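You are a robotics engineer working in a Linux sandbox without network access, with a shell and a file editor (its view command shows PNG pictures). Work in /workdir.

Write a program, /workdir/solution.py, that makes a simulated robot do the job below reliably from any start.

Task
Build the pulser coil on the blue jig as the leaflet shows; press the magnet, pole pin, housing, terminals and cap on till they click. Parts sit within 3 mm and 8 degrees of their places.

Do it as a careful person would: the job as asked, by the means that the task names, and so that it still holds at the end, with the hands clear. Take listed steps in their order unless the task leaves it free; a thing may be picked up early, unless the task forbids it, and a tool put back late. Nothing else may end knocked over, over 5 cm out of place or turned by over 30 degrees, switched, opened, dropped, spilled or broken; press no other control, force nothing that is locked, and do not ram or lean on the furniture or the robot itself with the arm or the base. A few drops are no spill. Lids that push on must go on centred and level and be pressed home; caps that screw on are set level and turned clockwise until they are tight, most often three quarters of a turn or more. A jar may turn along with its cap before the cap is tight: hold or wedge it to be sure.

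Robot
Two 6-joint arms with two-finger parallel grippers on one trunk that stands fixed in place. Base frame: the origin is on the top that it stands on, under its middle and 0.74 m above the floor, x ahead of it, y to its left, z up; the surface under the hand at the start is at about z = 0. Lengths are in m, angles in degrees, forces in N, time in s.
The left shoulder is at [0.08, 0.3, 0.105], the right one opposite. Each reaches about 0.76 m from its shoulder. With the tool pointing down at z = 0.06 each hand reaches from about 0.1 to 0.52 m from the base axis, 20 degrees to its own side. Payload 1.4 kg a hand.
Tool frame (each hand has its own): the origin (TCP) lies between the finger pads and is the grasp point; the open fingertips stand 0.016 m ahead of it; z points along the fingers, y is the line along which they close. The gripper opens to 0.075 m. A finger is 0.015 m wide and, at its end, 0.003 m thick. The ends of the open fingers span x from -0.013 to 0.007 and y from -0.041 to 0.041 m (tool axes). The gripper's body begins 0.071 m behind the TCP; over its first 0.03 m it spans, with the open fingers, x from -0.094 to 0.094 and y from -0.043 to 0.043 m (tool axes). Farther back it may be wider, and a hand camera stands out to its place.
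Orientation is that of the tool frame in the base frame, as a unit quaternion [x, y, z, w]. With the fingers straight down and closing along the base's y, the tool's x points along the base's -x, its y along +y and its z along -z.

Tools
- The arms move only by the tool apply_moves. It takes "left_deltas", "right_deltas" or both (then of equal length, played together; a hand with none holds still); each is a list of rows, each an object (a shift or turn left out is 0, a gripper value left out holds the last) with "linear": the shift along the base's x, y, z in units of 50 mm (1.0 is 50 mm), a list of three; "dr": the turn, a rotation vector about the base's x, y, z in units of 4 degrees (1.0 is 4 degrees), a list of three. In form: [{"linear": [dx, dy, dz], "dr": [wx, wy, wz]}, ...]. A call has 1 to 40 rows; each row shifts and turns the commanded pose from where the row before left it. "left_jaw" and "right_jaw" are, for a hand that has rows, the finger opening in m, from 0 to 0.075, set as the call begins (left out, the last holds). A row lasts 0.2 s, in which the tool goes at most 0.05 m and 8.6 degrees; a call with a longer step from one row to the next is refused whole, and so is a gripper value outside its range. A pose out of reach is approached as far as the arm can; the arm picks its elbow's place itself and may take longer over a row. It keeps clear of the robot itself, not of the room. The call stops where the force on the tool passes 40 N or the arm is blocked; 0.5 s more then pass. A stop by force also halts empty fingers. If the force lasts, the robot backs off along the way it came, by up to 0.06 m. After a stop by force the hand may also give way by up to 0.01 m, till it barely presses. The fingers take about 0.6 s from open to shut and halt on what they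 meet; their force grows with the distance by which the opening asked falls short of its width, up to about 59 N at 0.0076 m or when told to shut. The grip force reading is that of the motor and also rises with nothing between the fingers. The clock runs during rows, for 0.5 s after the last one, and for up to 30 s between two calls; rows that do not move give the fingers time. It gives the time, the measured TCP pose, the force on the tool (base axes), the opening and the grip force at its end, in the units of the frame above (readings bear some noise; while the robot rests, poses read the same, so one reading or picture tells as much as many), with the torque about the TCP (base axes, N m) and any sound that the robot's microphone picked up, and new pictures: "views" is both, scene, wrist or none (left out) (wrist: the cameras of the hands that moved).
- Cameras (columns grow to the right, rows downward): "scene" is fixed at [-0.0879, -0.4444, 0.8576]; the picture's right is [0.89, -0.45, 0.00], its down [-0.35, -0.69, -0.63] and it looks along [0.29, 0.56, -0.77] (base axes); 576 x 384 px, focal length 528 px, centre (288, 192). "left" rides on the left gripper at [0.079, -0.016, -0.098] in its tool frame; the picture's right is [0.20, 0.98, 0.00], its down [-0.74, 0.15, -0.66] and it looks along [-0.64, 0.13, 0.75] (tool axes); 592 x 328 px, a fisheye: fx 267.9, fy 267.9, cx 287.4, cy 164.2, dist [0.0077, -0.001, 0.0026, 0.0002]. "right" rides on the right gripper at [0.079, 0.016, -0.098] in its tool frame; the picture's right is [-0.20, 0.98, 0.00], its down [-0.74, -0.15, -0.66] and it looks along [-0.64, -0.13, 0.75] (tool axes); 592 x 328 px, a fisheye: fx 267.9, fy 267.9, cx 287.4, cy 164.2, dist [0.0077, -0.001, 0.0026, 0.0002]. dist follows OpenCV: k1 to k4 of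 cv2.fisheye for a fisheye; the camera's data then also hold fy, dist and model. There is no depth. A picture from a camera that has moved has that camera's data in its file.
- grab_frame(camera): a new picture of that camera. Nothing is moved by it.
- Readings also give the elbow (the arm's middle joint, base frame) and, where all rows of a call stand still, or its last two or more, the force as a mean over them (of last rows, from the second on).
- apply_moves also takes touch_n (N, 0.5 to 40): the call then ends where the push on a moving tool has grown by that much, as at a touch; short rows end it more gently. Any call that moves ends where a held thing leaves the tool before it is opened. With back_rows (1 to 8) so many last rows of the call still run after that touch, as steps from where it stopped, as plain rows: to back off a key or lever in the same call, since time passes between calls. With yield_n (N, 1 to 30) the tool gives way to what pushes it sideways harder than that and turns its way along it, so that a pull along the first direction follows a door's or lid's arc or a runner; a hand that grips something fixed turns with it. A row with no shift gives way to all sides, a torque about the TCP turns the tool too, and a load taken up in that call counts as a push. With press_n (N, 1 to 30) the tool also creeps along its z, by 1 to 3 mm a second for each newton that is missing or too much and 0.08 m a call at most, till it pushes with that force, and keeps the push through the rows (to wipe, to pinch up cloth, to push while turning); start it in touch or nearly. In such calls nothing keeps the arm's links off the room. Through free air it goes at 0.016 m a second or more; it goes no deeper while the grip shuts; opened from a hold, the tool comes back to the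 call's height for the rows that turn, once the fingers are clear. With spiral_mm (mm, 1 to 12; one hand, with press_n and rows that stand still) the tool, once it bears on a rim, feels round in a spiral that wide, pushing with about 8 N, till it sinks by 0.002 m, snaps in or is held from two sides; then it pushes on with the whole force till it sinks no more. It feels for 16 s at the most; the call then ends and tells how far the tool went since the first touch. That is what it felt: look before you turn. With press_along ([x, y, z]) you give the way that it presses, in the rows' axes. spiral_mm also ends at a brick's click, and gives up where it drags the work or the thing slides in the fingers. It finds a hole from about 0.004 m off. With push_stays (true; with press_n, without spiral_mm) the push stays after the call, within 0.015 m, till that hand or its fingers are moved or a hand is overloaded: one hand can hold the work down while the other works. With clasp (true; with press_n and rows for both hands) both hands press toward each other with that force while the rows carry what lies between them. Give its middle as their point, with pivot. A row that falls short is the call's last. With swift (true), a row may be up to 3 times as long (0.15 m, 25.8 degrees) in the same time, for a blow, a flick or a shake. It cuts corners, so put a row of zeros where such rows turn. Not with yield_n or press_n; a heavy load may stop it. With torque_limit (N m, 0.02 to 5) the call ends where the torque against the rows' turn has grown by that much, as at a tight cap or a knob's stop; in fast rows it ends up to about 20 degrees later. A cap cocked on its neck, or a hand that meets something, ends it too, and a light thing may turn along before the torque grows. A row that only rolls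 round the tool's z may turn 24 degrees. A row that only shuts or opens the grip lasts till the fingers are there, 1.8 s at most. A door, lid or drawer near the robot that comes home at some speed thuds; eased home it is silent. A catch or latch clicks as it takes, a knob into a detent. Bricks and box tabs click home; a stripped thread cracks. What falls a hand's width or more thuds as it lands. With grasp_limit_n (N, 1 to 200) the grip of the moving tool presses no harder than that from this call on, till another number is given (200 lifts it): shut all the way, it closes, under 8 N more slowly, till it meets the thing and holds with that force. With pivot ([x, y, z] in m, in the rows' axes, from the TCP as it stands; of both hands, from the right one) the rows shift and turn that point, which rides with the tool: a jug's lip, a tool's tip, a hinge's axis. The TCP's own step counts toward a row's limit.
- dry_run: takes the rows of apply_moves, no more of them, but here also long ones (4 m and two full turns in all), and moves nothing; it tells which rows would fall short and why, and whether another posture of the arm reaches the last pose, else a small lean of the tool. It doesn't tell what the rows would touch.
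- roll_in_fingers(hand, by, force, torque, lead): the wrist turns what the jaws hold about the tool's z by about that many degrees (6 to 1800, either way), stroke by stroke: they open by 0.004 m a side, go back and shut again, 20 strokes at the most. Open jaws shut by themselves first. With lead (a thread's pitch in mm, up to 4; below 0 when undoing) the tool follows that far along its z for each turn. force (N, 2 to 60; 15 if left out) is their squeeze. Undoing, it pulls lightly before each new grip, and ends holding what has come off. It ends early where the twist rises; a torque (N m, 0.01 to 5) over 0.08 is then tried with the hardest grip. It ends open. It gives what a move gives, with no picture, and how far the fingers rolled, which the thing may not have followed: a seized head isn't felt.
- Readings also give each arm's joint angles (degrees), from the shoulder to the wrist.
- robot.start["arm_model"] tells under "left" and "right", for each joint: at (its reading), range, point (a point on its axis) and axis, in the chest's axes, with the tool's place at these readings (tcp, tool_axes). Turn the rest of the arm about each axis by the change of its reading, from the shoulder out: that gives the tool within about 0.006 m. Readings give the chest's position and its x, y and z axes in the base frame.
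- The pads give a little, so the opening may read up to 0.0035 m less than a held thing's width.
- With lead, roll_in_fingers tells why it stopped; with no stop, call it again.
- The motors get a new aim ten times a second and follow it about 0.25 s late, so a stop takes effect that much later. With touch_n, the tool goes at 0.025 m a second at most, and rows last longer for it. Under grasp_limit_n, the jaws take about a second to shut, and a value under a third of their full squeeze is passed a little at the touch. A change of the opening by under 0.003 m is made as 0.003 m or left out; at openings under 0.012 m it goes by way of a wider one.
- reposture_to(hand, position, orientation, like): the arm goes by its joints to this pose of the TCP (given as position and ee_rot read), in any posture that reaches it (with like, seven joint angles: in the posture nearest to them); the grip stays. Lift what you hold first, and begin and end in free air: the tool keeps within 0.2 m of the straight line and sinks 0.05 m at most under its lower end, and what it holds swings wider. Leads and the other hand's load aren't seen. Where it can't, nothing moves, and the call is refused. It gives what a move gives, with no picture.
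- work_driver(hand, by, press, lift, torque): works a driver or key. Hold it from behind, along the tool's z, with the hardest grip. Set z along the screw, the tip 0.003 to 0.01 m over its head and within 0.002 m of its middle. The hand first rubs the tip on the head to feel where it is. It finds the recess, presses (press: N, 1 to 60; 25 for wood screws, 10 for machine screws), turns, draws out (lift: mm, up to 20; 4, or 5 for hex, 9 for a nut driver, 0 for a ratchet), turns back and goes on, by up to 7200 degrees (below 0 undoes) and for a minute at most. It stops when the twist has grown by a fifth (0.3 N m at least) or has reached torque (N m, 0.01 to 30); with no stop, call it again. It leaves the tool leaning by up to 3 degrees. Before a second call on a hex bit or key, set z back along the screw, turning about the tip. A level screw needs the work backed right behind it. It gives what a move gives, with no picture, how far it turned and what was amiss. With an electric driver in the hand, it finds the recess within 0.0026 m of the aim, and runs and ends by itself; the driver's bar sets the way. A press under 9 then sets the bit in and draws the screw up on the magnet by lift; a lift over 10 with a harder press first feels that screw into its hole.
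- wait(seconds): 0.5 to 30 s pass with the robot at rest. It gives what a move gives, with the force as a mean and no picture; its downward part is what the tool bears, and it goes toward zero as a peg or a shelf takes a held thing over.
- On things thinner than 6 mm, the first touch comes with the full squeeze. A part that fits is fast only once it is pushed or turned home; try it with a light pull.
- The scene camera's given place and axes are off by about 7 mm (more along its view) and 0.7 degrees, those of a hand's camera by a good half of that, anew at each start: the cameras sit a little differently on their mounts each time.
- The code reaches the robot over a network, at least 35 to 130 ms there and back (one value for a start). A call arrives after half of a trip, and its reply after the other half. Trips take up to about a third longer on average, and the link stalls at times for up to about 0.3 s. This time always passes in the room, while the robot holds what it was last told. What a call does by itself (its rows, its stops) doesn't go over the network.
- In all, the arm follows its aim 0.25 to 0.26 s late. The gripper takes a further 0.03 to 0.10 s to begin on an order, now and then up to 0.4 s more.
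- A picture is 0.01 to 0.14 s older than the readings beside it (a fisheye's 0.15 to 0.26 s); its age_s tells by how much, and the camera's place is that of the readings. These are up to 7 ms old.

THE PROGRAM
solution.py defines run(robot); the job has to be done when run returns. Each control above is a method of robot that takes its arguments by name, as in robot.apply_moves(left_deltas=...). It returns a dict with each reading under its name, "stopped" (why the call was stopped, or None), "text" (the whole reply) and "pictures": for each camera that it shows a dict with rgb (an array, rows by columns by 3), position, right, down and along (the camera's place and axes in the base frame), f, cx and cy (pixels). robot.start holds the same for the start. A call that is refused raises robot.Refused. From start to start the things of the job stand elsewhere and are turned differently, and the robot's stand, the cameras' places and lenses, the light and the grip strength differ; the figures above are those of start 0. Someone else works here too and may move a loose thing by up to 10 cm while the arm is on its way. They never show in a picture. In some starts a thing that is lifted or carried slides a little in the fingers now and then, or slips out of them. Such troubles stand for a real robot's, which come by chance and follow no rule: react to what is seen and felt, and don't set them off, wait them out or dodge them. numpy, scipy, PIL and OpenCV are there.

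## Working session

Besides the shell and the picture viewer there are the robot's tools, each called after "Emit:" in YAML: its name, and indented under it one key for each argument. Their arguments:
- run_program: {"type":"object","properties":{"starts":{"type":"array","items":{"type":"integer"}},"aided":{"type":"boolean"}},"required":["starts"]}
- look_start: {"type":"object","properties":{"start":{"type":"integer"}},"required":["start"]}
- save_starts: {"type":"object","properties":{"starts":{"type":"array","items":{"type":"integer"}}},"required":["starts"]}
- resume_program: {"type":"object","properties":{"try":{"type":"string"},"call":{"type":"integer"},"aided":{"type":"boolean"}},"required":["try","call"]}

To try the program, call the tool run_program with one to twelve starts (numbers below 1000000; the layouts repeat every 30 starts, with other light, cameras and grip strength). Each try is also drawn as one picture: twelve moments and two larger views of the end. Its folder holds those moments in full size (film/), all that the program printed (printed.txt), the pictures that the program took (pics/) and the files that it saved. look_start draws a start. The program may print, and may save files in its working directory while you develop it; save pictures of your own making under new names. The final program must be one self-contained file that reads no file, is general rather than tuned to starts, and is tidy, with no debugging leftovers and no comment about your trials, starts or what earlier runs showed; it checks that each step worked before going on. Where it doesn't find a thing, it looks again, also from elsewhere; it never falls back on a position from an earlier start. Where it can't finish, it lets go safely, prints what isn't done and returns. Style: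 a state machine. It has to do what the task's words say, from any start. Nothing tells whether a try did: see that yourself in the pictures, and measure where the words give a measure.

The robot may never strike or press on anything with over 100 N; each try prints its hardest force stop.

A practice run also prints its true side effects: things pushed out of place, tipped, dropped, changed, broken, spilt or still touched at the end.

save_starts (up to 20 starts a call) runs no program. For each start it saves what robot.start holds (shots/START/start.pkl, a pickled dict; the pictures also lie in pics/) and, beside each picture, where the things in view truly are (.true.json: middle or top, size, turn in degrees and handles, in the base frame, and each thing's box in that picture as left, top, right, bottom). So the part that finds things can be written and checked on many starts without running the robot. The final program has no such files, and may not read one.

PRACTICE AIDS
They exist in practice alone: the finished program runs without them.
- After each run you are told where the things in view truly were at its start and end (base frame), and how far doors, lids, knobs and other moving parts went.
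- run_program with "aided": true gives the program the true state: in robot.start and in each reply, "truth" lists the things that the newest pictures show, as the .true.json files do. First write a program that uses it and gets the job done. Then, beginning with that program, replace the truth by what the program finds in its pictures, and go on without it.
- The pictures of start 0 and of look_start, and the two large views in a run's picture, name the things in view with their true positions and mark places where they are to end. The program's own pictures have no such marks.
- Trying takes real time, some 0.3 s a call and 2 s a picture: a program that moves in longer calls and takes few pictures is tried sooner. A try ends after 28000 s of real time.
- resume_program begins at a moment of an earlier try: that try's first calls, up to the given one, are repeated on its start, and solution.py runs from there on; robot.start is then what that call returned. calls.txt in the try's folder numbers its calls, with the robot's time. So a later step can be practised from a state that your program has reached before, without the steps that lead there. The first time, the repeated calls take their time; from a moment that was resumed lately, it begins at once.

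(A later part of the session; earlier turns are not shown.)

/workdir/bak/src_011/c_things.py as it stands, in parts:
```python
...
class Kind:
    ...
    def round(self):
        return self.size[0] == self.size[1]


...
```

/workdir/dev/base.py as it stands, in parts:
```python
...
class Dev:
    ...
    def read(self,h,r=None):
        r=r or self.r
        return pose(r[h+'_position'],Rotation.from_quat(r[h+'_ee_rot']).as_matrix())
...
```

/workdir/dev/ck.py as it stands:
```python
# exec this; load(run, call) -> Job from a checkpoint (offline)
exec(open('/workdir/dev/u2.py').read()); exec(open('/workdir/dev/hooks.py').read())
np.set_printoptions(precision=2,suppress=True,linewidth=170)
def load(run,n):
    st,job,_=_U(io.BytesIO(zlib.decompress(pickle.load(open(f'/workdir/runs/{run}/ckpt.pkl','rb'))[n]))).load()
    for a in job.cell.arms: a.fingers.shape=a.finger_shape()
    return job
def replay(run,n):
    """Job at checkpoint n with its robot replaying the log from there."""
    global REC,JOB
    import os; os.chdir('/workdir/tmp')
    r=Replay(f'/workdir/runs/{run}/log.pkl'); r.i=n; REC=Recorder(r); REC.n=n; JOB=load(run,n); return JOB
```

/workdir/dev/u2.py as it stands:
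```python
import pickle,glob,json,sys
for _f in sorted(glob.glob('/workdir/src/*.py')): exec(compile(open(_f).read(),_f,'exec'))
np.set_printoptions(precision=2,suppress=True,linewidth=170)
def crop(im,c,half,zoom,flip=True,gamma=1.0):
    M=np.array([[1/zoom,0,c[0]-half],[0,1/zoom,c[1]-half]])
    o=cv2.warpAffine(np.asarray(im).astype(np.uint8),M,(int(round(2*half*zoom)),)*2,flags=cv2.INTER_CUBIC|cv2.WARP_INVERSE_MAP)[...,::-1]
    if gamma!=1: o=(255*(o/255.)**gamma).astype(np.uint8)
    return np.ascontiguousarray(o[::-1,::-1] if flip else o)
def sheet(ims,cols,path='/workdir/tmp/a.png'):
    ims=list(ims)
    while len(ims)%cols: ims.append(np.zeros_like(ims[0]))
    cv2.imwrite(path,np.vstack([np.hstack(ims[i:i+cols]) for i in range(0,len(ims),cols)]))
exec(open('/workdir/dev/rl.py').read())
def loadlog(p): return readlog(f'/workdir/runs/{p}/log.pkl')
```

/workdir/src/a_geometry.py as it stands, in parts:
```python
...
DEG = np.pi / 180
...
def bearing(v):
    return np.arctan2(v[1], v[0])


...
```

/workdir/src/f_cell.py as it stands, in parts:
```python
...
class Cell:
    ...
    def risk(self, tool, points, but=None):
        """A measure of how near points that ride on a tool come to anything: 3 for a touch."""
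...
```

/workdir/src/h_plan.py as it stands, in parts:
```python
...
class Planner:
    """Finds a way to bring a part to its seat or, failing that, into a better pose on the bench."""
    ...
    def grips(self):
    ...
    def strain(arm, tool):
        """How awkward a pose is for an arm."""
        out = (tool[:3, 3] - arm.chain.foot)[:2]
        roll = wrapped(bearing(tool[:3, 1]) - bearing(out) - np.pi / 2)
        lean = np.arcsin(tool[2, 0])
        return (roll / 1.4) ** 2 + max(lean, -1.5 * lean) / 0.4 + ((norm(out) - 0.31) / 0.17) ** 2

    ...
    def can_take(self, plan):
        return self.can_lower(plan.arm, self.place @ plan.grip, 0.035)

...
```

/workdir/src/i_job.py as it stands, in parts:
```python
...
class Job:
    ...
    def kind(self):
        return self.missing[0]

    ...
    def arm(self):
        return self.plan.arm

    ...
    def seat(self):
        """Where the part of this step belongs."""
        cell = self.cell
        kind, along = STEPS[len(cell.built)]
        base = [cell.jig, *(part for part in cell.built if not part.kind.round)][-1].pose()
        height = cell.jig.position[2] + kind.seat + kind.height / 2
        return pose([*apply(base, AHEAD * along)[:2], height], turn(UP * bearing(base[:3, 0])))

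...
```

Emit:
run_program:
  starts: [185,194,209,186,187,189,191,195,199,201]
  aided: true

```text
start 185: the program ran to its end; ended at 1475 s after 1011 calls; force stops 0; side effects: none; picture: runs/028_start185/film.png
truly, at the start (base frame, m): coil bracket middle [0.465, 0.106, 0.006], turned 106.0 degrees; round magnet middle [0.434, 0.12, 0.005], turned -178.0 degrees; pole pin middle [0.436, 0.198, 0.013], turned -163.0 degrees; coil housing middle [0.45, -0.181, 0.015], turned 147.0 degrees; green terminal middle [0.231, -0.273, 0.013], turned 120.0 degrees; green terminal middle [0.241, -0.335, 0.013], turned -28.0 degrees; red pole cap middle [0.437, -0.069, 0.006], turned 12.0 degrees; yellow plug middle [0.401, 0.288, 0.007], turned -90.0 degrees; white plug middle [0.401, 0.352, 0.007], turned -90.0 degrees; yellow plug middle [0.401, 0.232, 0.007], turned -90.0 degrees; short parts board middle [0.352, -0.262, 0.009], turned -92.0 degrees; white plug middle [0.401, 0.408, 0.007], turned -90.0 degrees; yellow lead middle [0.285, 0.26, 0.003]; white lead middle [0.285, 0.38, 0.003]; green plug middle [0.401, 0.47, 0.006], turned -90.0 degrees; coil leaflet middle [0.589, -0.173, 0.133], turned -90.0 degrees
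truly, at the end (base frame, m): coil bracket middle [0.34, -0.09, 0.022], turned 90.0 degrees; wound bobbin middle [0.339, -0.09, 0.043], turned 4.0 degrees; round magnet middle [0.34, -0.09, 0.028], turned 64.0 degrees; pole pin middle [0.34, -0.09, 0.046], turned 145.0 degrees; coil housing middle [0.34, -0.09, 0.038], turned 89.0 degrees; green terminal middle [0.34, -0.075, 0.059], turned -166.0 degrees; green terminal middle [0.339, -0.106, 0.059], turned 77.0 degrees; red pole cap middle [0.34, -0.09, 0.06], turned -5.0 degrees; white lead middle [0.285, 0.38, 0.003]; yellow lead middle [0.285, 0.26, 0.003]; white plug middle [0.401, 0.352, 0.007], turned -90.0 degrees; yellow plug middle [0.401, 0.288, 0.007], turned -90.0 degrees; white plug middle [0.401, 0.408, 0.007], turned -90.0 degrees; short parts board middle [0.352, -0.262, 0.009], turned -92.0 degrees; yellow plug middle [0.401, 0.232, 0.007], turned -90.0 degrees; green plug middle [0.401, 0.47, 0.006], turned -90.0 degrees
pole pin: it doesn't click
pole pin: it doesn't click
pole pin: it doesn't click
magnet: the fingers don't get down beside it
The coil is built.

start 194: the program ran to its end; ended at 1077 s after 750 calls; force stops 0; side effects: none; picture: runs/028_start194/film.png
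truly, at the start (base frame, m): coil bracket middle [0.387, -0.137, 0.006], turned -124.0 degrees; wound bobbin middle [0.177, 0.064, 0.007], turned -155.0 degrees; round magnet middle [0.421, 0.029, 0.005], turned 94.0 degrees; pole pin middle [0.351, 0.172, 0.022], turned -131.0 degrees; coil housing middle [0.408, 0.079, 0.015], turned -21.0 degrees; green terminal middle [0.368, 0.068, 0.005], turned 103.0 degrees; green terminal middle [0.37, 0.086, 0.005], turned 131.0 degrees; red pole cap middle [0.216, -0.118, 0.015], turned 140.0 degrees; yellow plug middle [0.401, 0.332, 0.007], turned -90.0 degrees; yellow plug middle [0.401, 0.388, 0.007], turned -90.0 degrees; yellow lead middle [0.285, 0.36, 0.003]; long parts board middle [0.327, 0.173, 0.005], turned -86.0 degrees; white plug middle [0.401, 0.452, 0.007], turned -90.0 degrees; white plug middle [0.401, 0.508, 0.007], turned -90.0 degrees; white lead middle [0.285, 0.48, 0.003]; green plug middle [0.401, 0.57, 0.006], turned -90.0 degrees
truly, at the end (base frame, m): coil bracket middle [0.34, 0.01, 0.022], turned -89.0 degrees; pole pin middle [0.34, 0.01, 0.046], turned -121.0 degrees; coil housing middle [0.34, 0.01, 0.038], turned 90.0 degrees; green terminal middle [0.368, 0.071, 0.005], turned 92.0 degrees; green terminal middle [0.34, 0.026, 0.059], turned -75.0 degrees; red pole cap middle [0.216, -0.118, 0.015], turned 140.0 degrees; yellow lead middle [0.285, 0.36, 0.003]; yellow plug middle [0.401, 0.332, 0.007], turned -90.0 degrees; yellow plug middle [0.401, 0.388, 0.007], turned -90.0 degrees; white lead middle [0.285, 0.48, 0.003]; white plug middle [0.401, 0.452, 0.007], turned -90.0 degrees; long parts board middle [0.327, 0.173, 0.005], turned -86.0 degrees; white plug middle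 [0.401, 0.508, 0.007], turned -90.0 degrees; green plug middle [0.401, 0.57, 0.006], turned -90.0 degrees; short parts board middle [0.229, -0.088, 0.009], turned -69.0 degrees; wiring chart middle [0.64, 0.6, 0.18], turned -90.0 degrees
terminal: the fingers don't get down beside it
terminal: neither hand can take it where it lies
terminal: neither hand can take it where it lies
terminal: neither hand can take it where it lies
terminal: neither hand can take it where it lies
terminal: neither hand can take it where it lies
terminal: neither hand can take it where it lies
terminal: neither hand can take it where it lies
terminal: neither hand can take it where it lies
terminal: neither hand can take it where it lies
terminal: neither hand can take it where it lies
terminal: the fingers don't get down beside it
terminal: neither hand can take it where it lies
terminal: the fingers don't get down beside it
terminal: the fingers don't get down beside it
terminal: the fingers don't get down beside it
terminal: the fingers don't get down beside it
terminal: the fingers don't get down beside it
terminal: the fingers don't get down beside it
Not done: terminal, cap

start 209: the program ran to its end; ended at 817 s after 580 calls; force stops 0; side effects: none; picture: runs/028_start209/film.png
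truly, at the start (base frame, m): coil bracket middle [0.241, -0.012, 0.006], turned 91.0 degrees; wound bobbin middle [0.531, 0.266, 0.007], turned -115.0 degrees; round magnet middle [0.482, 0.013, 0.005], turned 142.0 degrees; pole pin middle [0.383, 0.069, 0.005], turned -94.0 degrees; coil housing middle [0.195, -0.126, 0.015], turned 19.0 degrees; green terminal middle [0.478, 0.058, 0.013], turned 46.0 degrees; red pole cap middle [0.463, -0.093, 0.006], turned 2.0 degrees; yellow plug middle [0.401, 0.332, 0.007], turned -90.0 degrees; yellow plug middle [0.401, 0.388, 0.007], turned -90.0 degrees; long parts board middle [0.35, 0.18, 0.005], turned -90.0 degrees; yellow lead middle [0.285, 0.36, 0.003]; short parts board middle [0.34, -0.16, 0.009], turned -90.0 degrees; white plug middle [0.401, 0.452, 0.007], turned -90.0 degrees; white plug middle [0.401, 0.508, 0.007], turned -90.0 degrees; white lead middle [0.285, 0.48, 0.003]; green plug middle [0.401, 0.57, 0.006], turned -90.0 degrees
truly, at the end (base frame, m): coil bracket middle [0.34, 0.01, 0.022], turned 90.0 degrees; pole pin middle [0.34, 0.01, 0.046], turned -116.0 degrees; coil housing middle [0.34, 0.01, 0.038], turned 90.0 degrees; green terminal middle [0.34, 0.026, 0.059], turned 31.0 degrees; green terminal middle [0.34, -0.005, 0.059], turned -74.0 degrees; red pole cap middle [0.34, 0.01, 0.06], turned 94.0 degrees; yellow lead middle [0.285, 0.36, 0.003]; yellow plug middle [0.401, 0.332, 0.007], turned -90.0 degrees; yellow plug middle [0.401, 0.388, 0.007], turned -90.0 degrees; white lead middle [0.285, 0.48, 0.003]; long parts board middle [0.35, 0.18, 0.005], turned -90.0 degrees; short parts board middle [0.34, -0.16, 0.009], turned -90.0 degrees; wiring chart middle [0.64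, 0.6, 0.18], turned -90.0 degrees
The coil is built.

start 186: the program ran to its end; ended at 760 s after 524 calls; force stops 0; side effects: none; picture: runs/028_start186/film.png
truly, at the start (base frame, m): coil bracket middle [0.273, 0.149, 0.015], turned -170.0 degrees; wound bobbin middle [0.433, -0.016, 0.007], turned -69.0 degrees; round magnet middle [0.39, 0.108, 0.014], turned -31.0 degrees; pole pin middle [0.492, 0.15, 0.013], turned -168.0 degrees; coil housing middle [0.275, -0.239, 0.024], turned -115.0 degrees; green terminal middle [0.477, 0.002, 0.013], turned 44.0 degrees; green terminal middle [0.383, -0.028, 0.013], turned 144.0 degrees; red pole cap middle [0.243, 0.007, 0.006], turned 165.0 degrees; yellow plug middle [0.401, 0.332, 0.007], turned -90.0 degrees; yellow plug middle [0.401, 0.388, 0.007], turned -90.0 degrees; yellow lead middle [0.285, 0.36, 0.003]; long parts board middle [0.323, 0.177, 0.005], turned -100.0 degrees; white plug middle [0.401, 0.452, 0.007], turned -90.0 degrees; short parts board middle [0.271, -0.187, 0.009], turned -75.0 degrees; white plug middle [0.401, 0.508, 0.007], turned -90.0 degrees; white lead middle [0.285, 0.48, 0.003]
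truly, at the end (base frame, m): coil bracket middle [0.34, 0.01, 0.022], turned 90.0 degrees; coil housing middle [0.34, 0.01, 0.038], turned -90.0 degrees; green terminal middle [0.34, 0.026, 0.059], turned -1.0 degrees; green terminal middle [0.339, -0.005, 0.059], turned 54.0 degrees; red pole cap middle [0.34, 0.01, 0.06], turned 138.0 degrees; yellow lead middle [0.285, 0.36, 0.003]; yellow plug middle [0.401, 0.332, 0.007], turned -90.0 degrees; yellow plug middle [0.401, 0.388, 0.007], turned -90.0 degrees; white lead middle [0.285, 0.48, 0.003]; white plug middle [0.401, 0.452, 0.007], turned -90.0 degrees; short parts board middle [0.271, -0.187, 0.009], turned -75.0 degrees; long parts board middle [0.323, 0.177, 0.005], turned -100.0 degrees; wiring chart middle [0.64, 0.6, 0.18], turned -90.0 degrees
The coil is built.

start 187: the program ran to its end; ended at 618 s after 456 calls; force stops 0; side effects: none; picture: runs/028_start187/film.png
truly, at the start (base frame, m): coil bracket middle [0.295, 0.262, 0.015], turned 164.0 degrees; wound bobbin middle [0.409, 0.015, 0.007], turned 132.0 degrees; round magnet middle [0.494, 0.199, 0.005], turned -104.0 degrees; pole pin middle [0.246, 0.0, 0.013], turned 134.0 degrees; coil housing middle [0.217, -0.145, 0.015], turned 156.0 degrees; green terminal middle [0.278, 0.199, 0.022], turned 82.0 degrees; green terminal middle [0.461, -0.247, 0.013], turned -106.0 degrees; red pole cap middle [0.455, 0.129, 0.006], turned 19.0 degrees; yellow plug middle [0.401, 0.332, 0.007], turned -90.0 degrees; yellow plug middle [0.401, 0.388, 0.007], turned -90.0 degrees; short parts board middle [0.367, -0.196, 0.009], turned -76.0 degrees; yellow lead middle [0.285, 0.36, 0.003]; long parts board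 middle [0.299, 0.203, 0.005], turned -82.0 degrees; white plug middle [0.401, 0.452, 0.007], turned -90.0 degrees; white plug middle [0.401, 0.508, 0.007], turned -90.0 degrees; white lead middle [0.285, 0.48, 0.003]
truly, at the end (base frame, m): coil bracket middle [0.34, 0.01, 0.022], turned 90.0 degrees; coil housing middle [0.34, 0.01, 0.038], turned 89.0 degrees; green terminal middle [0.34, -0.005, 0.059], turned 21.0 degrees; green terminal middle [0.341, 0.026, 0.059], turned -15.0 degrees; red pole cap middle [0.34, 0.01, 0.06], turned 4.0 degrees; yellow lead middle [0.285, 0.36, 0.003]; yellow plug middle [0.401, 0.332, 0.007], turned -90.0 degrees; yellow plug middle [0.401, 0.388, 0.007], turned -90.0 degrees; white lead middle [0.285, 0.48, 0.003]; long parts board middle [0.299, 0.203, 0.005], turned -82.0 degrees; white plug middle [0.401, 0.452, 0.007], turned -90.0 degrees; short parts board middle [0.367, -0.196, 0.009], turned -76.0 degrees; white plug middle [0.401, 0.508, 0.007], turned -90.0 degrees; green plug middle [0.401, 0.57, 0.006], turned -90.0 degrees; coil leaflet middle [0.603, -0.081, 0.133], turned -87.0 degrees; wiring chart middle [0.64, 0.6, 0.18], turned -90.0 degrees
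The coil is built.

start 189: the program ran to its end; ended at 647 s after 469 calls; force stops 0; side effects: none; picture: runs/028_start189/film.png
truly, at the start (base frame, m): coil bracket middle [0.448, 0.008, 0.006], turned 125.0 degrees; wound bobbin middle [0.317, 0.279, 0.007], turned 19.0 degrees; round magnet middle [0.29, 0.141, 0.014], turned -168.0 degrees; pole pin middle [0.388, 0.2, 0.022], turned -124.0 degrees; coil housing middle [0.241, -0.02, 0.015], turned 73.0 degrees; green terminal middle [0.313, -0.221, 0.022], turned 3.0 degrees; green terminal middle [0.238, -0.12, 0.013], turned -14.0 degrees; red pole cap middle [0.177, -0.103, 0.006], turned -48.0 degrees; yellow plug middle [0.401, 0.332, 0.007], turned -90.0 degrees; yellow plug middle [0.401, 0.388, 0.007], turned -90.0 degrees; short parts board middle [0.387, -0.174, 0.009], turned -84.0 degrees; yellow lead middle [0.285, 0.36, 0.003]; long parts board middle [0.317, 0.168, 0.005], turned -92.0 degrees; white plug middle [0.401, 0.452, 0.007], turned -90.0 degrees; white plug middle [0.401, 0.508, 0.007], turned -90.0 degrees; white lead middle [0.285, 0.48, 0.003]
truly, at the end (base frame, m): coil bracket middle [0.34, 0.01, 0.022], turned 90.0 degrees; coil housing middle [0.34, 0.01, 0.038], turned 90.0 degrees; green terminal middle [0.34, -0.006, 0.059], turned 76.0 degrees; green terminal middle [0.34, 0.025, 0.059], turned 45.0 degrees; red pole cap middle [0.34, 0.01, 0.06], turned -18.0 degrees; yellow lead middle [0.285, 0.36, 0.003]; yellow plug middle [0.401, 0.332, 0.007], turned -90.0 degrees; long parts board middle [0.317, 0.168, 0.005], turned -92.0 degrees; short parts board middle [0.387, -0.174, 0.009], turned -84.0 degrees
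The coil is built.

start 191: the program ran to its end; ended at 711 s after 513 calls; force stops 0; side effects: none; picture: runs/028_start191/film.png
truly, at the start (base frame, m): coil bracket middle [0.449, -0.03, 0.006], turned 47.0 degrees; wound bobbin middle [0.454, 0.078, 0.007], turned 79.0 degrees; round magnet middle [0.277, 0.14, 0.014], turned -87.0 degrees; pole pin middle [0.417, 0.051, 0.013], turned -6.0 degrees; coil housing middle [0.264, -0.225, 0.015], turned -22.0 degrees; green terminal middle [0.302, 0.041, 0.013], turned 57.0 degrees; green terminal middle [0.496, 0.124, 0.013], turned 98.0 degrees; red pole cap middle [0.495, 0.074, 0.006], turned -105.0 degrees; yellow plug middle [0.401, 0.332, 0.007], turned -90.0 degrees; yellow plug middle [0.401, 0.388, 0.007], turned -90.0 degrees; yellow lead middle [0.285, 0.36, 0.003]; white plug middle [0.401, 0.452, 0.007], turned -90.0 degrees; long parts board middle [0.296, 0.171, 0.005], turned -90.0 degrees; white plug middle [0.401, 0.508, 0.007], turned -90.0 degrees; white lead middle [0.285, 0.48, 0.003]; short parts board middle [0.218, -0.126, 0.009], turned -106.0 degrees
truly, at the end (base frame, m): coil bracket middle [0.341, 0.009, 0.022], turned 90.0 degrees; coil housing middle [0.341, 0.009, 0.038], turned -90.0 degrees; green terminal middle [0.34, -0.006, 0.059], turned -3.0 degrees; green terminal middle [0.341, 0.025, 0.059], turned 82.0 degrees; red pole cap middle [0.341, 0.009, 0.06], turned -165.0 degrees; long parts board middle [0.296, 0.171, 0.005], turned -90.0 degrees; short parts board middle [0.218, -0.126, 0.009], turned -106.0 degrees
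terminal: the fingers don't get down beside it
The coil is built.

start 195: the program ran to its end; ended at 798 s after 676 calls; force stops 0; side effects: none; picture: runs/028_start195/film.png
truly, at the start (base frame, m): coil bracket middle [0.302, 0.242, 0.015], turned -167.0 degrees; round magnet middle [0.049, 0.088, 0.005], turned -138.0 degrees; pole pin middle [0.085, 0.136, 0.013], turned 128.0 degrees; coil housing middle [0.354, 0.096, 0.02], turned 131.0 degrees; green terminal middle [0.381, -0.036, 0.013], turned 22.0 degrees; green terminal middle [0.363, -0.133, 0.013], turned 36.0 degrees; red pole cap middle [0.298, 0.092, 0.006], turned 165.0 degrees; yellow plug middle [0.301, 0.332, 0.007], turned -90.0 degrees; yellow plug middle [0.301, 0.388, 0.007], turned -90.0 degrees; white plug middle [0.301, 0.452, 0.007], turned -90.0 degrees; long parts board middle [0.25, 0.18, 0.005], turned -90.0 degrees; short parts board middle [0.24, -0.16, 0.009], turned -90.0 degrees; yellow lead middle [0.185, 0.36, 0.003]; white plug middle [0.301, 0.508, 0.007], turned -90.0 degrees; white lead middle [0.185, 0.48, 0.003]; coil leaflet middle [0.51, 0.007, 0.133], turned -91.0 degrees
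truly, at the end (base frame, m): coil bracket middle [0.24, 0.009, 0.022], turned 90.0 degrees; coil housing middle [0.24, 0.009, 0.038], turned 90.0 degrees; green terminal middle [0.24, 0.025, 0.059], turned 22.0 degrees; green terminal middle [0.241, -0.006, 0.059], turned 49.0 degrees; red pole cap middle [0.241, 0.009, 0.06], turned 133.0 degrees; yellow plug middle [0.301, 0.332, 0.007], turned -90.0 degrees; yellow plug middle [0.301, 0.388, 0.007], turned -90.0 degrees; yellow lead middle [0.185, 0.36, 0.003]; white plug middle [0.301, 0.452, 0.007], turned -90.0 degrees; white lead middle [0.185, 0.48, 0.003]; white plug middle [0.301, 0.508, 0.007], turned -90.0 degrees; long parts board middle [0.25, 0.18, 0.005], turned -90.0 degrees; short parts board middle [0.24, -0.16, 0.009], turned -90.0 degrees; wiring chart middle [0.54, 0.6, 0.18], turned -90.0 degrees; coil leaflet middle [0.51, 0.007, 0.133], turned -91.0 degrees
The coil is built.

start 199: the program ran to its end; ended at 640 s after 492 calls; force stops 0; side effects: none; picture: runs/028_start199/film.png
truly, at the start (base frame, m): coil bracket middle [0.275, 0.156, 0.015], turned -82.0 degrees; wound bobbin middle [0.151, -0.083, 0.007], turned -66.0 degrees; round magnet middle [0.427, -0.014, 0.005], turned -26.0 degrees; pole pin middle [0.271, -0.045, 0.013], turned -53.0 degrees; coil housing middle [0.416, -0.075, 0.015], turned -121.0 degrees; green terminal middle [0.348, 0.007, 0.013], turned 40.0 degrees; green terminal middle [0.27, -0.112, 0.013], turned 7.0 degrees; red pole cap middle [0.34, -0.027, 0.013], turned 13.0 degrees; yellow plug middle [0.401, 0.288, 0.007], turned -90.0 degrees; white plug middle [0.401, 0.352, 0.007], turned -90.0 degrees; yellow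 plug middle [0.401, 0.232, 0.007], turned -90.0 degrees; short parts board middle [0.34, -0.26, 0.009], turned -90.0 degrees; white plug middle [0.401, 0.408, 0.007], turned -90.0 degrees; yellow lead middle [0.285, 0.26, 0.003]; white lead middle [0.285, 0.38, 0.003]; green plug middle [0.401, 0.47, 0.006], turned -90.0 degrees
truly, at the end (base frame, m): coil bracket middle [0.34, -0.09, 0.022], turned -90.0 degrees; coil housing middle [0.34, -0.09, 0.038], turned -91.0 degrees; green terminal middle [0.34, -0.105, 0.059], turned 84.0 degrees; green terminal middle [0.341, -0.074, 0.059], turned 22.0 degrees; red pole cap middle [0.34, -0.09, 0.06], turned 14.0 degrees; yellow lead middle [0.285, 0.26, 0.003]; yellow plug middle [0.401, 0.288, 0.007], turned -90.0 degrees; short parts board middle [0.34, -0.26, 0.009], turned -90.0 degrees; long parts board middle [0.364, 0.12, 0.005], turned -97.0 degrees; coil leaflet middle [0.603, -0.057, 0.133], turned -92.0 degrees
bracket: the left arm was stopped
The coil is built.

start 201: the program ran to its end; ended at 705 s after 515 calls; force stops 0; side effects: none; picture: runs/028_start201/film.png
truly, at the start (base frame, m): coil bracket middle [0.173, 0.108, 0.006], turned -147.0 degrees; wound bobbin middle [0.252, 0.006, 0.007], turned 72.0 degrees; round magnet middle [0.15, -0.035, 0.005], turned 27.0 degrees; pole pin middle [0.268, -0.051, 0.013], turned 176.0 degrees; coil housing middle [0.416, -0.033, 0.015], turned 3.0 degrees; green terminal middle [0.365, -0.265, 0.013], turned -106.0 degrees; green terminal middle [0.287, -0.006, 0.013], turned 175.0 degrees; red pole cap middle [0.468, -0.061, 0.006], turned -124.0 degrees; yellow plug middle [0.401, 0.332, 0.007], turned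 -90.0 degrees; yellow plug middle [0.401, 0.388, 0.007], turned -90.0 degrees; long parts board middle [0.35, 0.18, 0.005], turned -90.0 degrees; yellow lead middle [0.285, 0.36, 0.003]; white plug middle [0.401, 0.452, 0.007], turned -90.0 degrees; short parts board middle [0.34, -0.16, 0.009], turned -90.0 degrees; white plug middle [0.401, 0.508, 0.007], turned -90.0 degrees; white lead middle [0.285, 0.48, 0.003]
truly, at the end (base frame, m): coil bracket middle [0.34, 0.01, 0.022], turned -90.0 degrees; pole pin middle [0.34, 0.01, 0.046], turned -167.0 degrees; coil housing middle [0.34, 0.01, 0.038], turned 90.0 degrees; green terminal middle [0.34, -0.006, 0.059], turned -26.0 degrees; green terminal middle [0.34, 0.025, 0.059], turned 177.0 degrees; red pole cap middle [0.34, 0.01, 0.06], turned -92.0 degrees; yellow lead middle [0.285, 0.36, 0.003]; yellow plug middle [0.401, 0.388, 0.007], turned -90.0 degrees; long parts board middle [0.35, 0.18, 0.005], turned -90.0 degrees; short parts board middle [0.34, -0.16, 0.009], turned -90.0 degrees
The coil is built.
```

```bash
cd /workdir; for s in 194 199 191 195 209; do echo $s; dev/s 028_start$s; done; tail -qn1 runs/028*/dbg.txt
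```

```text
194
0:FIND_JIG bracket 0:CALIBRATE bracket 28:SURVEY 66:I bracket 72:G 89:C 95:N 99:P 104:I magnet 112:G 135:C 142:N 151:P 156:TAMP magnet 166:P 171:I pole pin 177:G 200:C 208:N 213:P 219:I bobbin 227:G 249:C 258:N 266:P 271:I housing 277:G 291:D 300:I housing 306:G 321:C 328:N 342:P 350:I terminal 356:G 367! the fingers don't get down beside it 368:I terminal 374:G 374! neither hand can take it where it lies 375:I terminal 384:G 384! neither hand can take it where it lies 385:I terminal 394:G 394! neither hand can take it where it lies 395:I terminal 404:G 404! neither hand can take it where it lies 405:I terminal 414:G 414! neither hand can take it where it lies 415:I terminal 424:G 440:D 447:I terminal 456:G 479:C 487:N 495:P 501:I terminal 509:G 509! neither hand can take it where it lies 510:I terminal 516:G 516! neither hand can take it where it lies 517:I terminal 528:G 528! neither hand can take it where it lies 529:I terminal 540:G 540! neither hand can take it where it lies 541:I terminal 550:G 550! neither hand can take it where it lies 550:I terminal 559:G 569! the fingers don't get down beside it 570:I terminal 579:G 579! neither hand can take it where it lies 580:I terminal 589:G 599! the fingers don't get down beside it 600:SURVEY 638:I terminal 649:G 660! the fingers don't get down beside it 661:I terminal 672:G 685! the fingers don't get down beside it 686:I terminal 695:G 706! the fingers don't get down beside it 707:I terminal 716:G 727! the fingers don't get down beside it 728:I terminal 737:G 748! the fingers don't get down beside it 748:FINISH terminal 
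199
0:FIND_JIG bracket 0:CALIBRATE bracket 28:SURVEY 66:I bracket 74:G 88:C 90! the left arm was stopped 94:I bracket 100:G 120:C 126:N 133:P 138:I magnet 144:G 166:C 175:N 186:P 191:I pole pin 197:G 220:C 229:N 235:P 241:I bobbin 249:G 271:C 280:N 287:P 292:I housing 298:G 314:C 321:N 336:P 342:I terminal 348:G 366:C 373:N 382:P 388:I terminal 396:G 422:C 431:N 436:P 442:I cap 448:G 471:C 480:N 485:P 490:FINISH 
191
0:FIND_JIG bracket 0:CALIBRATE bracket 28:SURVEY 66:I bracket 72:G 86:C 93:N 103:P 108:I magnet 116:G 137:C 146:N 152:P 157:I pole pin 163:G 185:C 194:N 198:P 204:I bobbin 210:G 229:C 237:N 246:P 251:I housing 259:G 277:C 284:N 296:P 303:I terminal 311:G 331:C 340:N 376:P 382:I terminal 388:G 404! the fingers don't get down beside it 405:I terminal 414:G 432:C 440:N 456:P 462:I cap 468:G 491:C 500:N 506:P 511:FINISH 
195
0:FIND_JIG bracket 0:CALIBRATE bracket 28:SURVEY 66:I bracket 74:G 87:C 93:N 103:P 108:I magnet 124:G 143:C 151:N 161:P 166:I pole pin 172:G 200:C 208:N 214:P 220:I bobbin 238:G 389:C 398:N 406:P 411:I housing 417:I housing 423:G 440:C 447:N 497:P 504:I terminal 512:G 534:C 541:N 553:P 559:I terminal 565:G 588:C 596:N 612:P 618:I cap 626:G 649:C 658:N 669:P 674:FINISH 
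209
0:FIND_JIG bracket 0:CALIBRATE bracket 28:SURVEY 66:I bracket 72:G 92:C 98:N 105:P 110:I magnet 116:G 138:C 147:N 156:P 161:I pole pin 167:I pole pin 173:I pole pin 179:G 196:D 203:I pole pin 209:G 231:D 239:I pole pin 248:G 273:C 282:N 288:P 294:I bobbin 300:G 323:C 331:N 346:P 351:I housing 359:G 377:C 384:N 419:P 426:I terminal 432:G 455:C 464:N 469:P 475:I terminal 481:G 504:C 513:N 525:P 531:I cap 539:G 559:C 567:N 573:P 578:FINISH 
[1011] real 1936 s cpu 288
[524] real 1165 s cpu 165
[456] real 974 s cpu 97
[469] real 978 s cpu 103
[513] real 1068 s cpu 106
[750] real 1452 s cpu 202
[676] real 1246 s cpu 149
[492] real 1055 s cpu 118
[515] real 1035 s cpu 101
[580] real 1080 s cpu 148
```

```bash
cd /workdir && dev/q 028_start194 350 368 '##\|lead cap'; dev/q 028_start194 424 458 '##\|lead cap\|bracket\|housing'; dev/q 028_start194 555 750 '##\|lead cap\|==' | head -60; dev/c 028_start194 563 569
```

```text
[350] bracket ok 0.76 at [-0.1 0.3 21.9] t0.2 true [0 -0 22] 0
[350] housing ok 0.71 at [0.1 0.3 38.2] t0.2 true [0 -0 38] 0
[350] == INSPECT terminal
[356] lead terminal 0.15 [33 76 5] t90 h-139
[356] lead terminal 0.18 [31 58 5] t90 h14
[356] == GRASP terminal
[358] plan left at [368.5 77 5.3] t90 lean 0 heading 41 18 cost 9.96 risk 3.86 spot [248 42.3 16.4] 0
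[361] bracket ok 0.85 at [0 -0 22] t0.2 true [0 -0 22] 0
[361] housing ok 0.87 at [0.1 0 38.5] t0.1 true [0 -0 38] 0
[361] terminal ok 0.47 at [33.4 75.5 5.3] t90.2 true [28 58 5] 91
[366] terminal ok 0.44 at [33.4 75.5 5.3] t90.4 true [31 58 7] 64
[367] !!! setback the fingers don't get down beside it
[367] == RECOVER terminal
[368] == INSPECT terminal
[424] lead terminal 0.22 [35 73 5] t90 h39
[424] lead terminal 0.17 [31 58 5] t90 h-180
[424] == GRASP terminal
[426] plan left at [370.3 74.1 5.3] t90 lean -20 heading -141 18 cost 10.95 risk 2.24 spot [248 42.3 17.6] -20
[429] terminal ok 0.43 at [34.2 73.5 5.3] t90.2 true [28 61 5] 91
[435] terminal ok 0.39 at [34.2 73.5 5.4] t90.5 true [28 61 5] 91
[437] floor True tips [1.3 6.4] [0.3 0.7 7.8] 6.80
[440] grip 9.70 43.9 
[440] == SET_DOWN terminal
[444] floor True tips [1 6.1] [-0.9 1.7 7.9] 7.20
[447] == INSPECT terminal
[456] lead terminal 0.20 [-92 35 5] t90 h-113
[456] == GRASP terminal
[559] lead terminal 0.21 [30 59 5] t90 h180
[561] plan left at [365.8 60.1 5.3] t90 lean 0 heading 0 16 cost 19.83 risk 13.42 spot [248 42.3 19.4] 0
[564] bracket ok 0.69 at [-0.4 -0.1 21.9] t0.1 true [0 -0 22] 0
[564] housing ok 0.76 at [-0.3 -0.5 38.2] t0.4 true [0 -0 38] 0
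[564] terminal ok 0.42 at [30.1 59.7 5.3] t90.0 true [28 61 5] 91
[569] terminal ok 0.54 at [30.1 59.8 5.3] t90.3 true [28 61 5] 91
[569] !!! setback the fingers don't get down beside it
[579] lead terminal 0.19 [31 58 5] t90 h-0
[579] !!! setback neither hand can take it where it lies
[589] lead terminal 0.21 [31 60 5] t90 h180
[591] plan left at [366 60.4 5.3] t90 lean 10 heading 0 16 cost 20.26 risk 11.34 spot [248 42.3 19.8] 10
[594] bracket ok 0.58 at [0.2 -0.2 21.9] t0.1 true [0 -0 22] 0
[594] housing ok 0.72 at [0 -0.4 38.2] t0.3 true [0 -0 38] 0
[594] terminal ok 0.47 at [30.8 59.3 5.3] t90.1 true [28 61 5] 91
[599] terminal ok 0.46 at [30.8 59.3 5.4] t90.2 true [28 61 5] 91
[599] !!! setback the fingers don't get down beside it
[638] boards 2 rig [124 306 229 706]
[638] lead terminal 0.04 [29 71 12] t0
[649] lead terminal 0.21 [31 58 5] t90 h-1
[651] plan left at [366.3 59.4 5.3] t90 lean 0 heading -1 21 cost 21.66 risk 13.03 spot [203.5 24.9 16.4] 0
[654] bracket ok 0.61 at [-0 -0.2 21.9] t0.1 true [0 -0 22] 0
[654] housing ok 0.78 at [-0.1 -0.5 38.1] t0.3 true [0 -0 38] 0
[654] terminal ok 0.41 at [30.7 59.7 5.3] t89.8 true [28 61 5] 91
[660] terminal ok 0.52 at [30.7 59.7 5.3] t89.6 true [28 61 5] 91
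[660] !!! setback the fingers don't get down beside it
[672] lead terminal 0.22 [31 58 5] t90 h-0
[676] plan left at [366.2 59.4 5.3] t90 lean 0 heading 0 21 cost 23.10 risk 12.45 spot [203.5 24.9 16.4] 0
[679] bracket ok 0.59 at [-0.1 -0.2 21.9] t0.0 true [0 -0 22] 0
[679] housing ok 0.77 at [-0.1 -0.4 38] t0.4 true [0 -0 38] 0
[679] terminal ok 0.51 at [30.7 59.2 5.4] t89.8 true [28 61 5] 91
[685] terminal ok 0.53 at [30.7 59.2 5.4] t89.6 true [28 61 5] 91
[685] !!! setback the fingers don't get down beside it
[695] lead terminal 0.20 [30 59 5] t90 h-1
[697] plan left at [365.5 60.4 5.3] t90 lean -10 heading -1 16 cost 24.97 risk 11.06 spot [203.5 24.9 20.3] -10
[700] bracket ok 0.59 at [0.2 -0 21.9] t0.1 true [0 -0 22] 0
[700] housing ok 0.72 at [0.2 -0.3 38] t0.4 true [0 -0 38] 0
[700] terminal ok 0.44 at [30.4 59 5.3] t89.8 true [28 61 5] 91
[706] terminal ok 0.49 at [30.4 59 5.4] t89.6 true [28 61 5] 91
[706] !!! setback the fingers don't get down beside it
[716] lead terminal 0.17 [31 59 5] t90 h180
[718] plan left at [366.2 60 5.3] t90 lean 10 heading 0 21 cost 23.34 risk 9.11 spot [203.5 24.9 16.8] 10
[721] bracket ok 0.63 at [0.2 -0.1 21.9] t0.1 true [0 -0 22] 0
[721] housing ok 0.64 at [0.3 -0.4 37.9] t0.4 true [0 -0 38] 0
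[721] terminal ok 0.51 at [30.6 59.3 5.3] t89.9 true [28 61 5] 91
[727] terminal ok 0.50 at [30.6 59.3 5.4] t89.8 true [28 61 5] 91
[727] !!! setback the fingers don't get down beside it
[737] lead terminal 0.24 [30 60 5] t90 h0
[739] plan left at [365.5 60.5 5.3] t90 lean 0 heading 0 16 cost 27.75 risk 10.49 spot [203.5 24.9 19.4] 0
[742] bracket ok 0.59 at [0 -0.1 21.9] t0.1 true [0 -0 22] 0
[742] housing ok 0.75 at [0.1 -0.4 37.9] t0.4 true [0 -0 38] 0
[742] terminal ok 0.45 at [30.7 59.6 5.4] t89.8 true [28 61 5] 91
[748] terminal ok 0.45 at [30.7 59.6 5.3] t89.6 true [28 61 5] 91
[748] !!! setback the fingers don't get down beside it
[750] real 1452 s
563 l apply rows 18 lin [  0.6 -16.8 -17.1] rot [10.6 10.4 84.5] 0.0305 | [364.2  69.3  38.8] [0.2, 0.5, 0.4] [32 36  0 78 68 87 35] 0.0311 
564 l grab_   | 
565 l apply rows 4 lin [-0.4  1.7 -9.1] rot [-0.2 -0.1 -0.6] 0.0155 | [363.9  70.7  32.8] [1.1, -1.3, 3.2] [32 36  0 80 66 87 35] 0.016 
566 l apply rows 2 lin [ 0.2  1.8 -3. ] rot [ 0.  -0.1 -0.2]  | [364.   71.1  32.4] [0.4, 0.5, 4.9] [32 35  0 80 65 87 34] 0.016 
567 l apply rows 2 lin [ 0.1  1.4 -3. ] rot [ 0.4  0.  -0. ]  | [364.   71.4  32.4] [0.0, -0.4, 6.1] [32 35  0 81 65 87 34] 0.0162 
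568 l apply rows 4 lin [  0.1   1.5 -12.2] rot [0.8 0.4 0.1]  | [363.9  71.7  31.5] [-0.6, 0.0, 9.3] [32 35  0 81 65 87 34] 0.016 
569 l grab_   | 
```

```bash
cd /workdir && cat > tmp/g.py <<'E'
exec(open('/workdir/dev/ck.py').read())
J=load(sys.argv[1],int(sys.argv[2])); c=J.cell
P=Planner(c,J.part,J.seat(),[],int(sys.argv[3]))
print(P.place[:3,3]-c.jig.position,P.place[:3,2],[(p.kind.name,((p.position-c.jig.position)*1e3).round()) for p in c.loose])
G=sorted(P.grips(),key=lambda p:p.cost)
for p in G[:int(sys.argv[4])]:
    t=P.place@p.grip
    print(p.arm.name[0],'lean',round(np.arcsin(t[2,0])/DEG),'head',round(bearing(t[:3,1])/DEG-90),'w',round(p.width*1e3),round(p.opening*1e3),'cost %.1f risk %.1f strain %.1f'%(p.cost,P.risk(t,p.width,p.opening),P.strain(p.arm,t)),P.can_take(p),((t[:3,3]-P.place[:3,3])*1e3).round())
E
python3 tmp/g.py 028_start194 559 10 24; python3 dev/pics 028_start194 356,559,564,569
```

```text
[ 0.03  0.06 -0.01] [-1.  0.  0.] [('cap', array([-127., -122.,   -0.])), ('terminal', array([ 30.,  59., -11.]))]
l lean 20 head 0 w 11 16 cost 12.7 risk 8.4 strain 1.4 False [11. -0. 12.]
r lean 20 head 0 w 11 16 cost 13.6 risk 8.4 strain 2.2 False [11. -0. 12.]
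l lean 10 head 0 w 11 16 cost 17.1 risk 12.8 strain 0.9 True [-1.  0. 14.]
l lean 0 head 0 w 11 16 cost 17.3 risk 13.4 strain 0.4 True [-4.  0. 14.]
l lean -20 head -180 w 11 16 cost 17.3 risk 7.6 strain 4.8 False [12. -0. 15.]
r lean -20 head -180 w 11 16 cost 17.6 risk 7.6 strain 5.0 False [12. -0. 15.]
r lean 10 head 0 w 11 16 cost 18.0 risk 12.8 strain 1.7 False [-1.  0. 14.]
r lean 0 head 0 w 11 16 cost 18.2 risk 13.4 strain 1.3 False [-4.  0. 14.]
l lean -30 head -180 w 11 16 cost 18.8 risk 9.9 strain 5.4 False [11. -0. 15.]
l lean -10 head 0 w 11 16 cost 18.8 risk 14.2 strain 1.1 True [-6.  0. 15.]
r lean -30 head -180 w 11 16 cost 19.0 risk 9.9 strain 5.6 False [11. -0. 15.]
r lean -10 head 0 w 11 16 cost 19.6 risk 14.2 strain 1.9 True [-6.  0. 15.]
l lean -20 head 0 w 11 16 cost 20.0 risk 14.8 strain 1.7 True [-9.  0. 15.]
r lean -20 head 0 w 11 16 cost 20.8 risk 14.8 strain 2.6 True [-9.  0. 15.]
l lean -10 head -180 w 11 16 cost 21.8 risk 14.3 strain 4.0 False [-0.  0. 15.]
r lean -10 head -180 w 11 16 cost 22.0 risk 14.3 strain 4.2 False [-0.  0. 15.]
l lean 0 head -180 w 11 16 cost 22.4 risk 15.6 strain 3.3 False [-3.  0. 14.]
r lean 0 head -180 w 11 16 cost 22.6 risk 15.6 strain 3.5 False [-3.  0. 14.]
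l lean -30 head 0 w 11 16 cost 26.2 risk 20.4 strain 2.4 True [-11.   0.  15.]
r lean -30 head 0 w 11 16 cost 27.1 risk 20.4 strain 3.2 True [-11.   0.  15.]
l lean -36 head 0 w 11 16 cost 30.7 risk 26.5 strain 2.8 True [-12.   0.  12.]
r lean -36 head 0 w 11 16 cost 31.5 risk 26.5 strain 3.6 True [-12.   0.  12.]
l lean 10 head -180 w 11 18 cost 32.3 risk 25.9 strain 3.7 False [-6.  0. 14.]
r lean 10 head -180 w 11 18 cost 32.5 risk 25.9 strain 3.9 False [-6.  0. 14.]
```

View /workdir/tmp/o.png

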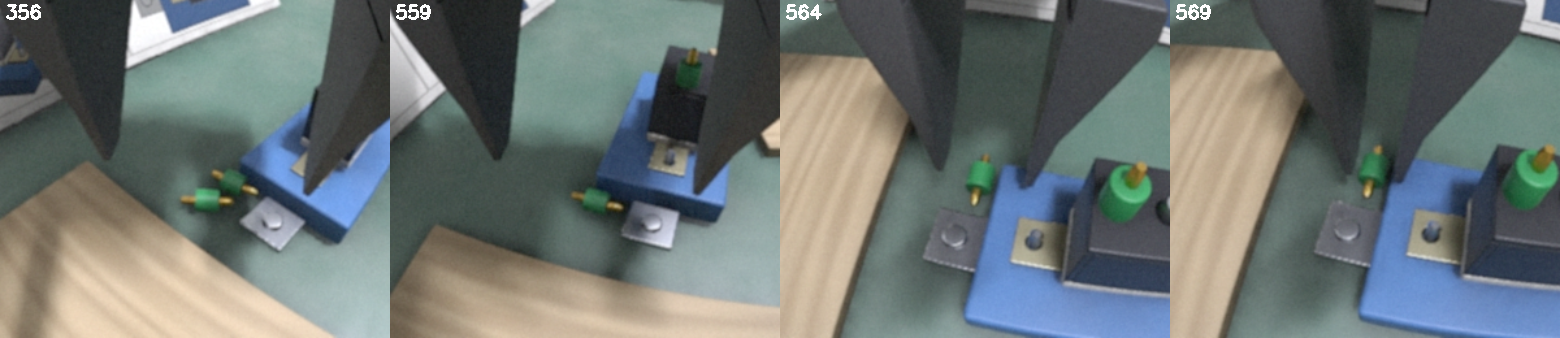

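```bash
cd /workdir && sed -n 1,58p src/c_things.py
```

```text
# ------------------------------------------------------------------------------ the things

JIG_TOP = 16 * MM
BOARD_TOP = 9 * MM
STRAP_TOP = 3 * MM
BOLT_TOP = 7 * MM
PIN_HEAD = 14  # mm across
FINGERTIP = np.array([[6.3, 0, 15.8], [-6.9, 0, 15.2]]) * MM  # its two corners, in tool axes
HAND_CAMERA = np.array([79, 0, -98]) * MM
TRUNK_FOOT, ARM_FOOT = 0.06, (0.05, 0.11)  # how far the robot's own feet reach from their middles


def post(length, width, top, x=0.0, y=0.0):
    """The corners of a block that is rooted in the bench, so that nothing can lie under it."""
    return list(product((x - length / 2, x + length / 2), (y - width / 2, y + width / 2), (-40, top)))


def jig_shape():
    """The blue block and its two pins."""
    shape = Shape(pitch=4).block(104.4, 64.4, -16, 0, bevel=1.5, creased=False)
    return shape.solid(post(4, 4, 9, -34)).solid(post(4, 4, 9, 34))


def strap_shape():
    """The strap under the jig and its two bolts."""
    return Shape().solid(post(150, 26, 0)).solid(post(9, 9, 4, -63.5)).solid(post(9, 9, 4, 63.5))


def board_shape(length, sockets=()):
    shape = Shape(pitch=6).block(length, 130, -9, 0)
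    for y in sockets:
        shape.solid([towards(a) * 6.5 + (50, y, z) for a in np.arange(8) * np.pi / 4 for z in (0, 9)])
    return shape


def bracket_shape():
    shape = Shape(12).block(82, 17.5, 0, 2).block(45.1, 29.1, 2, 7, bevel=0.6)
    shape.drum(20.5, 7, 12).circle(15, 12)
    for end in (-1, 1):
        shape.circle(6.2, 2, end * 34.1).block(7, 23.4, 6.4, 12, end * 16.2, bevel=0.6)
    return shape


def pin_shape():
    return Shape(25).drum(PIN_HEAD, 0, 3).drum(6.9, 3, 23).drum((6.9, 5.1), 23, 25)


def bobbin_shape():
    return Shape(13).drum(22, 0, 0.8).drum(19.2, 0.8, 12.2).drum(22, 12.2, 13).circle(7.5, 13)


def terminal_shape():
    return Shape(25).drum(11, 7, 18, bevel=0.5).drum((1.9, 3.6), 0, 3).drum(3.6, 3, 8).drum(3.2, 17, 25, bevel=0.4)


def housing_shape():
    shape = Shape(30.4).block(45, 29, 0, 30.4).circle(8.1, 30.4)
    for end in (-1, 1):
```

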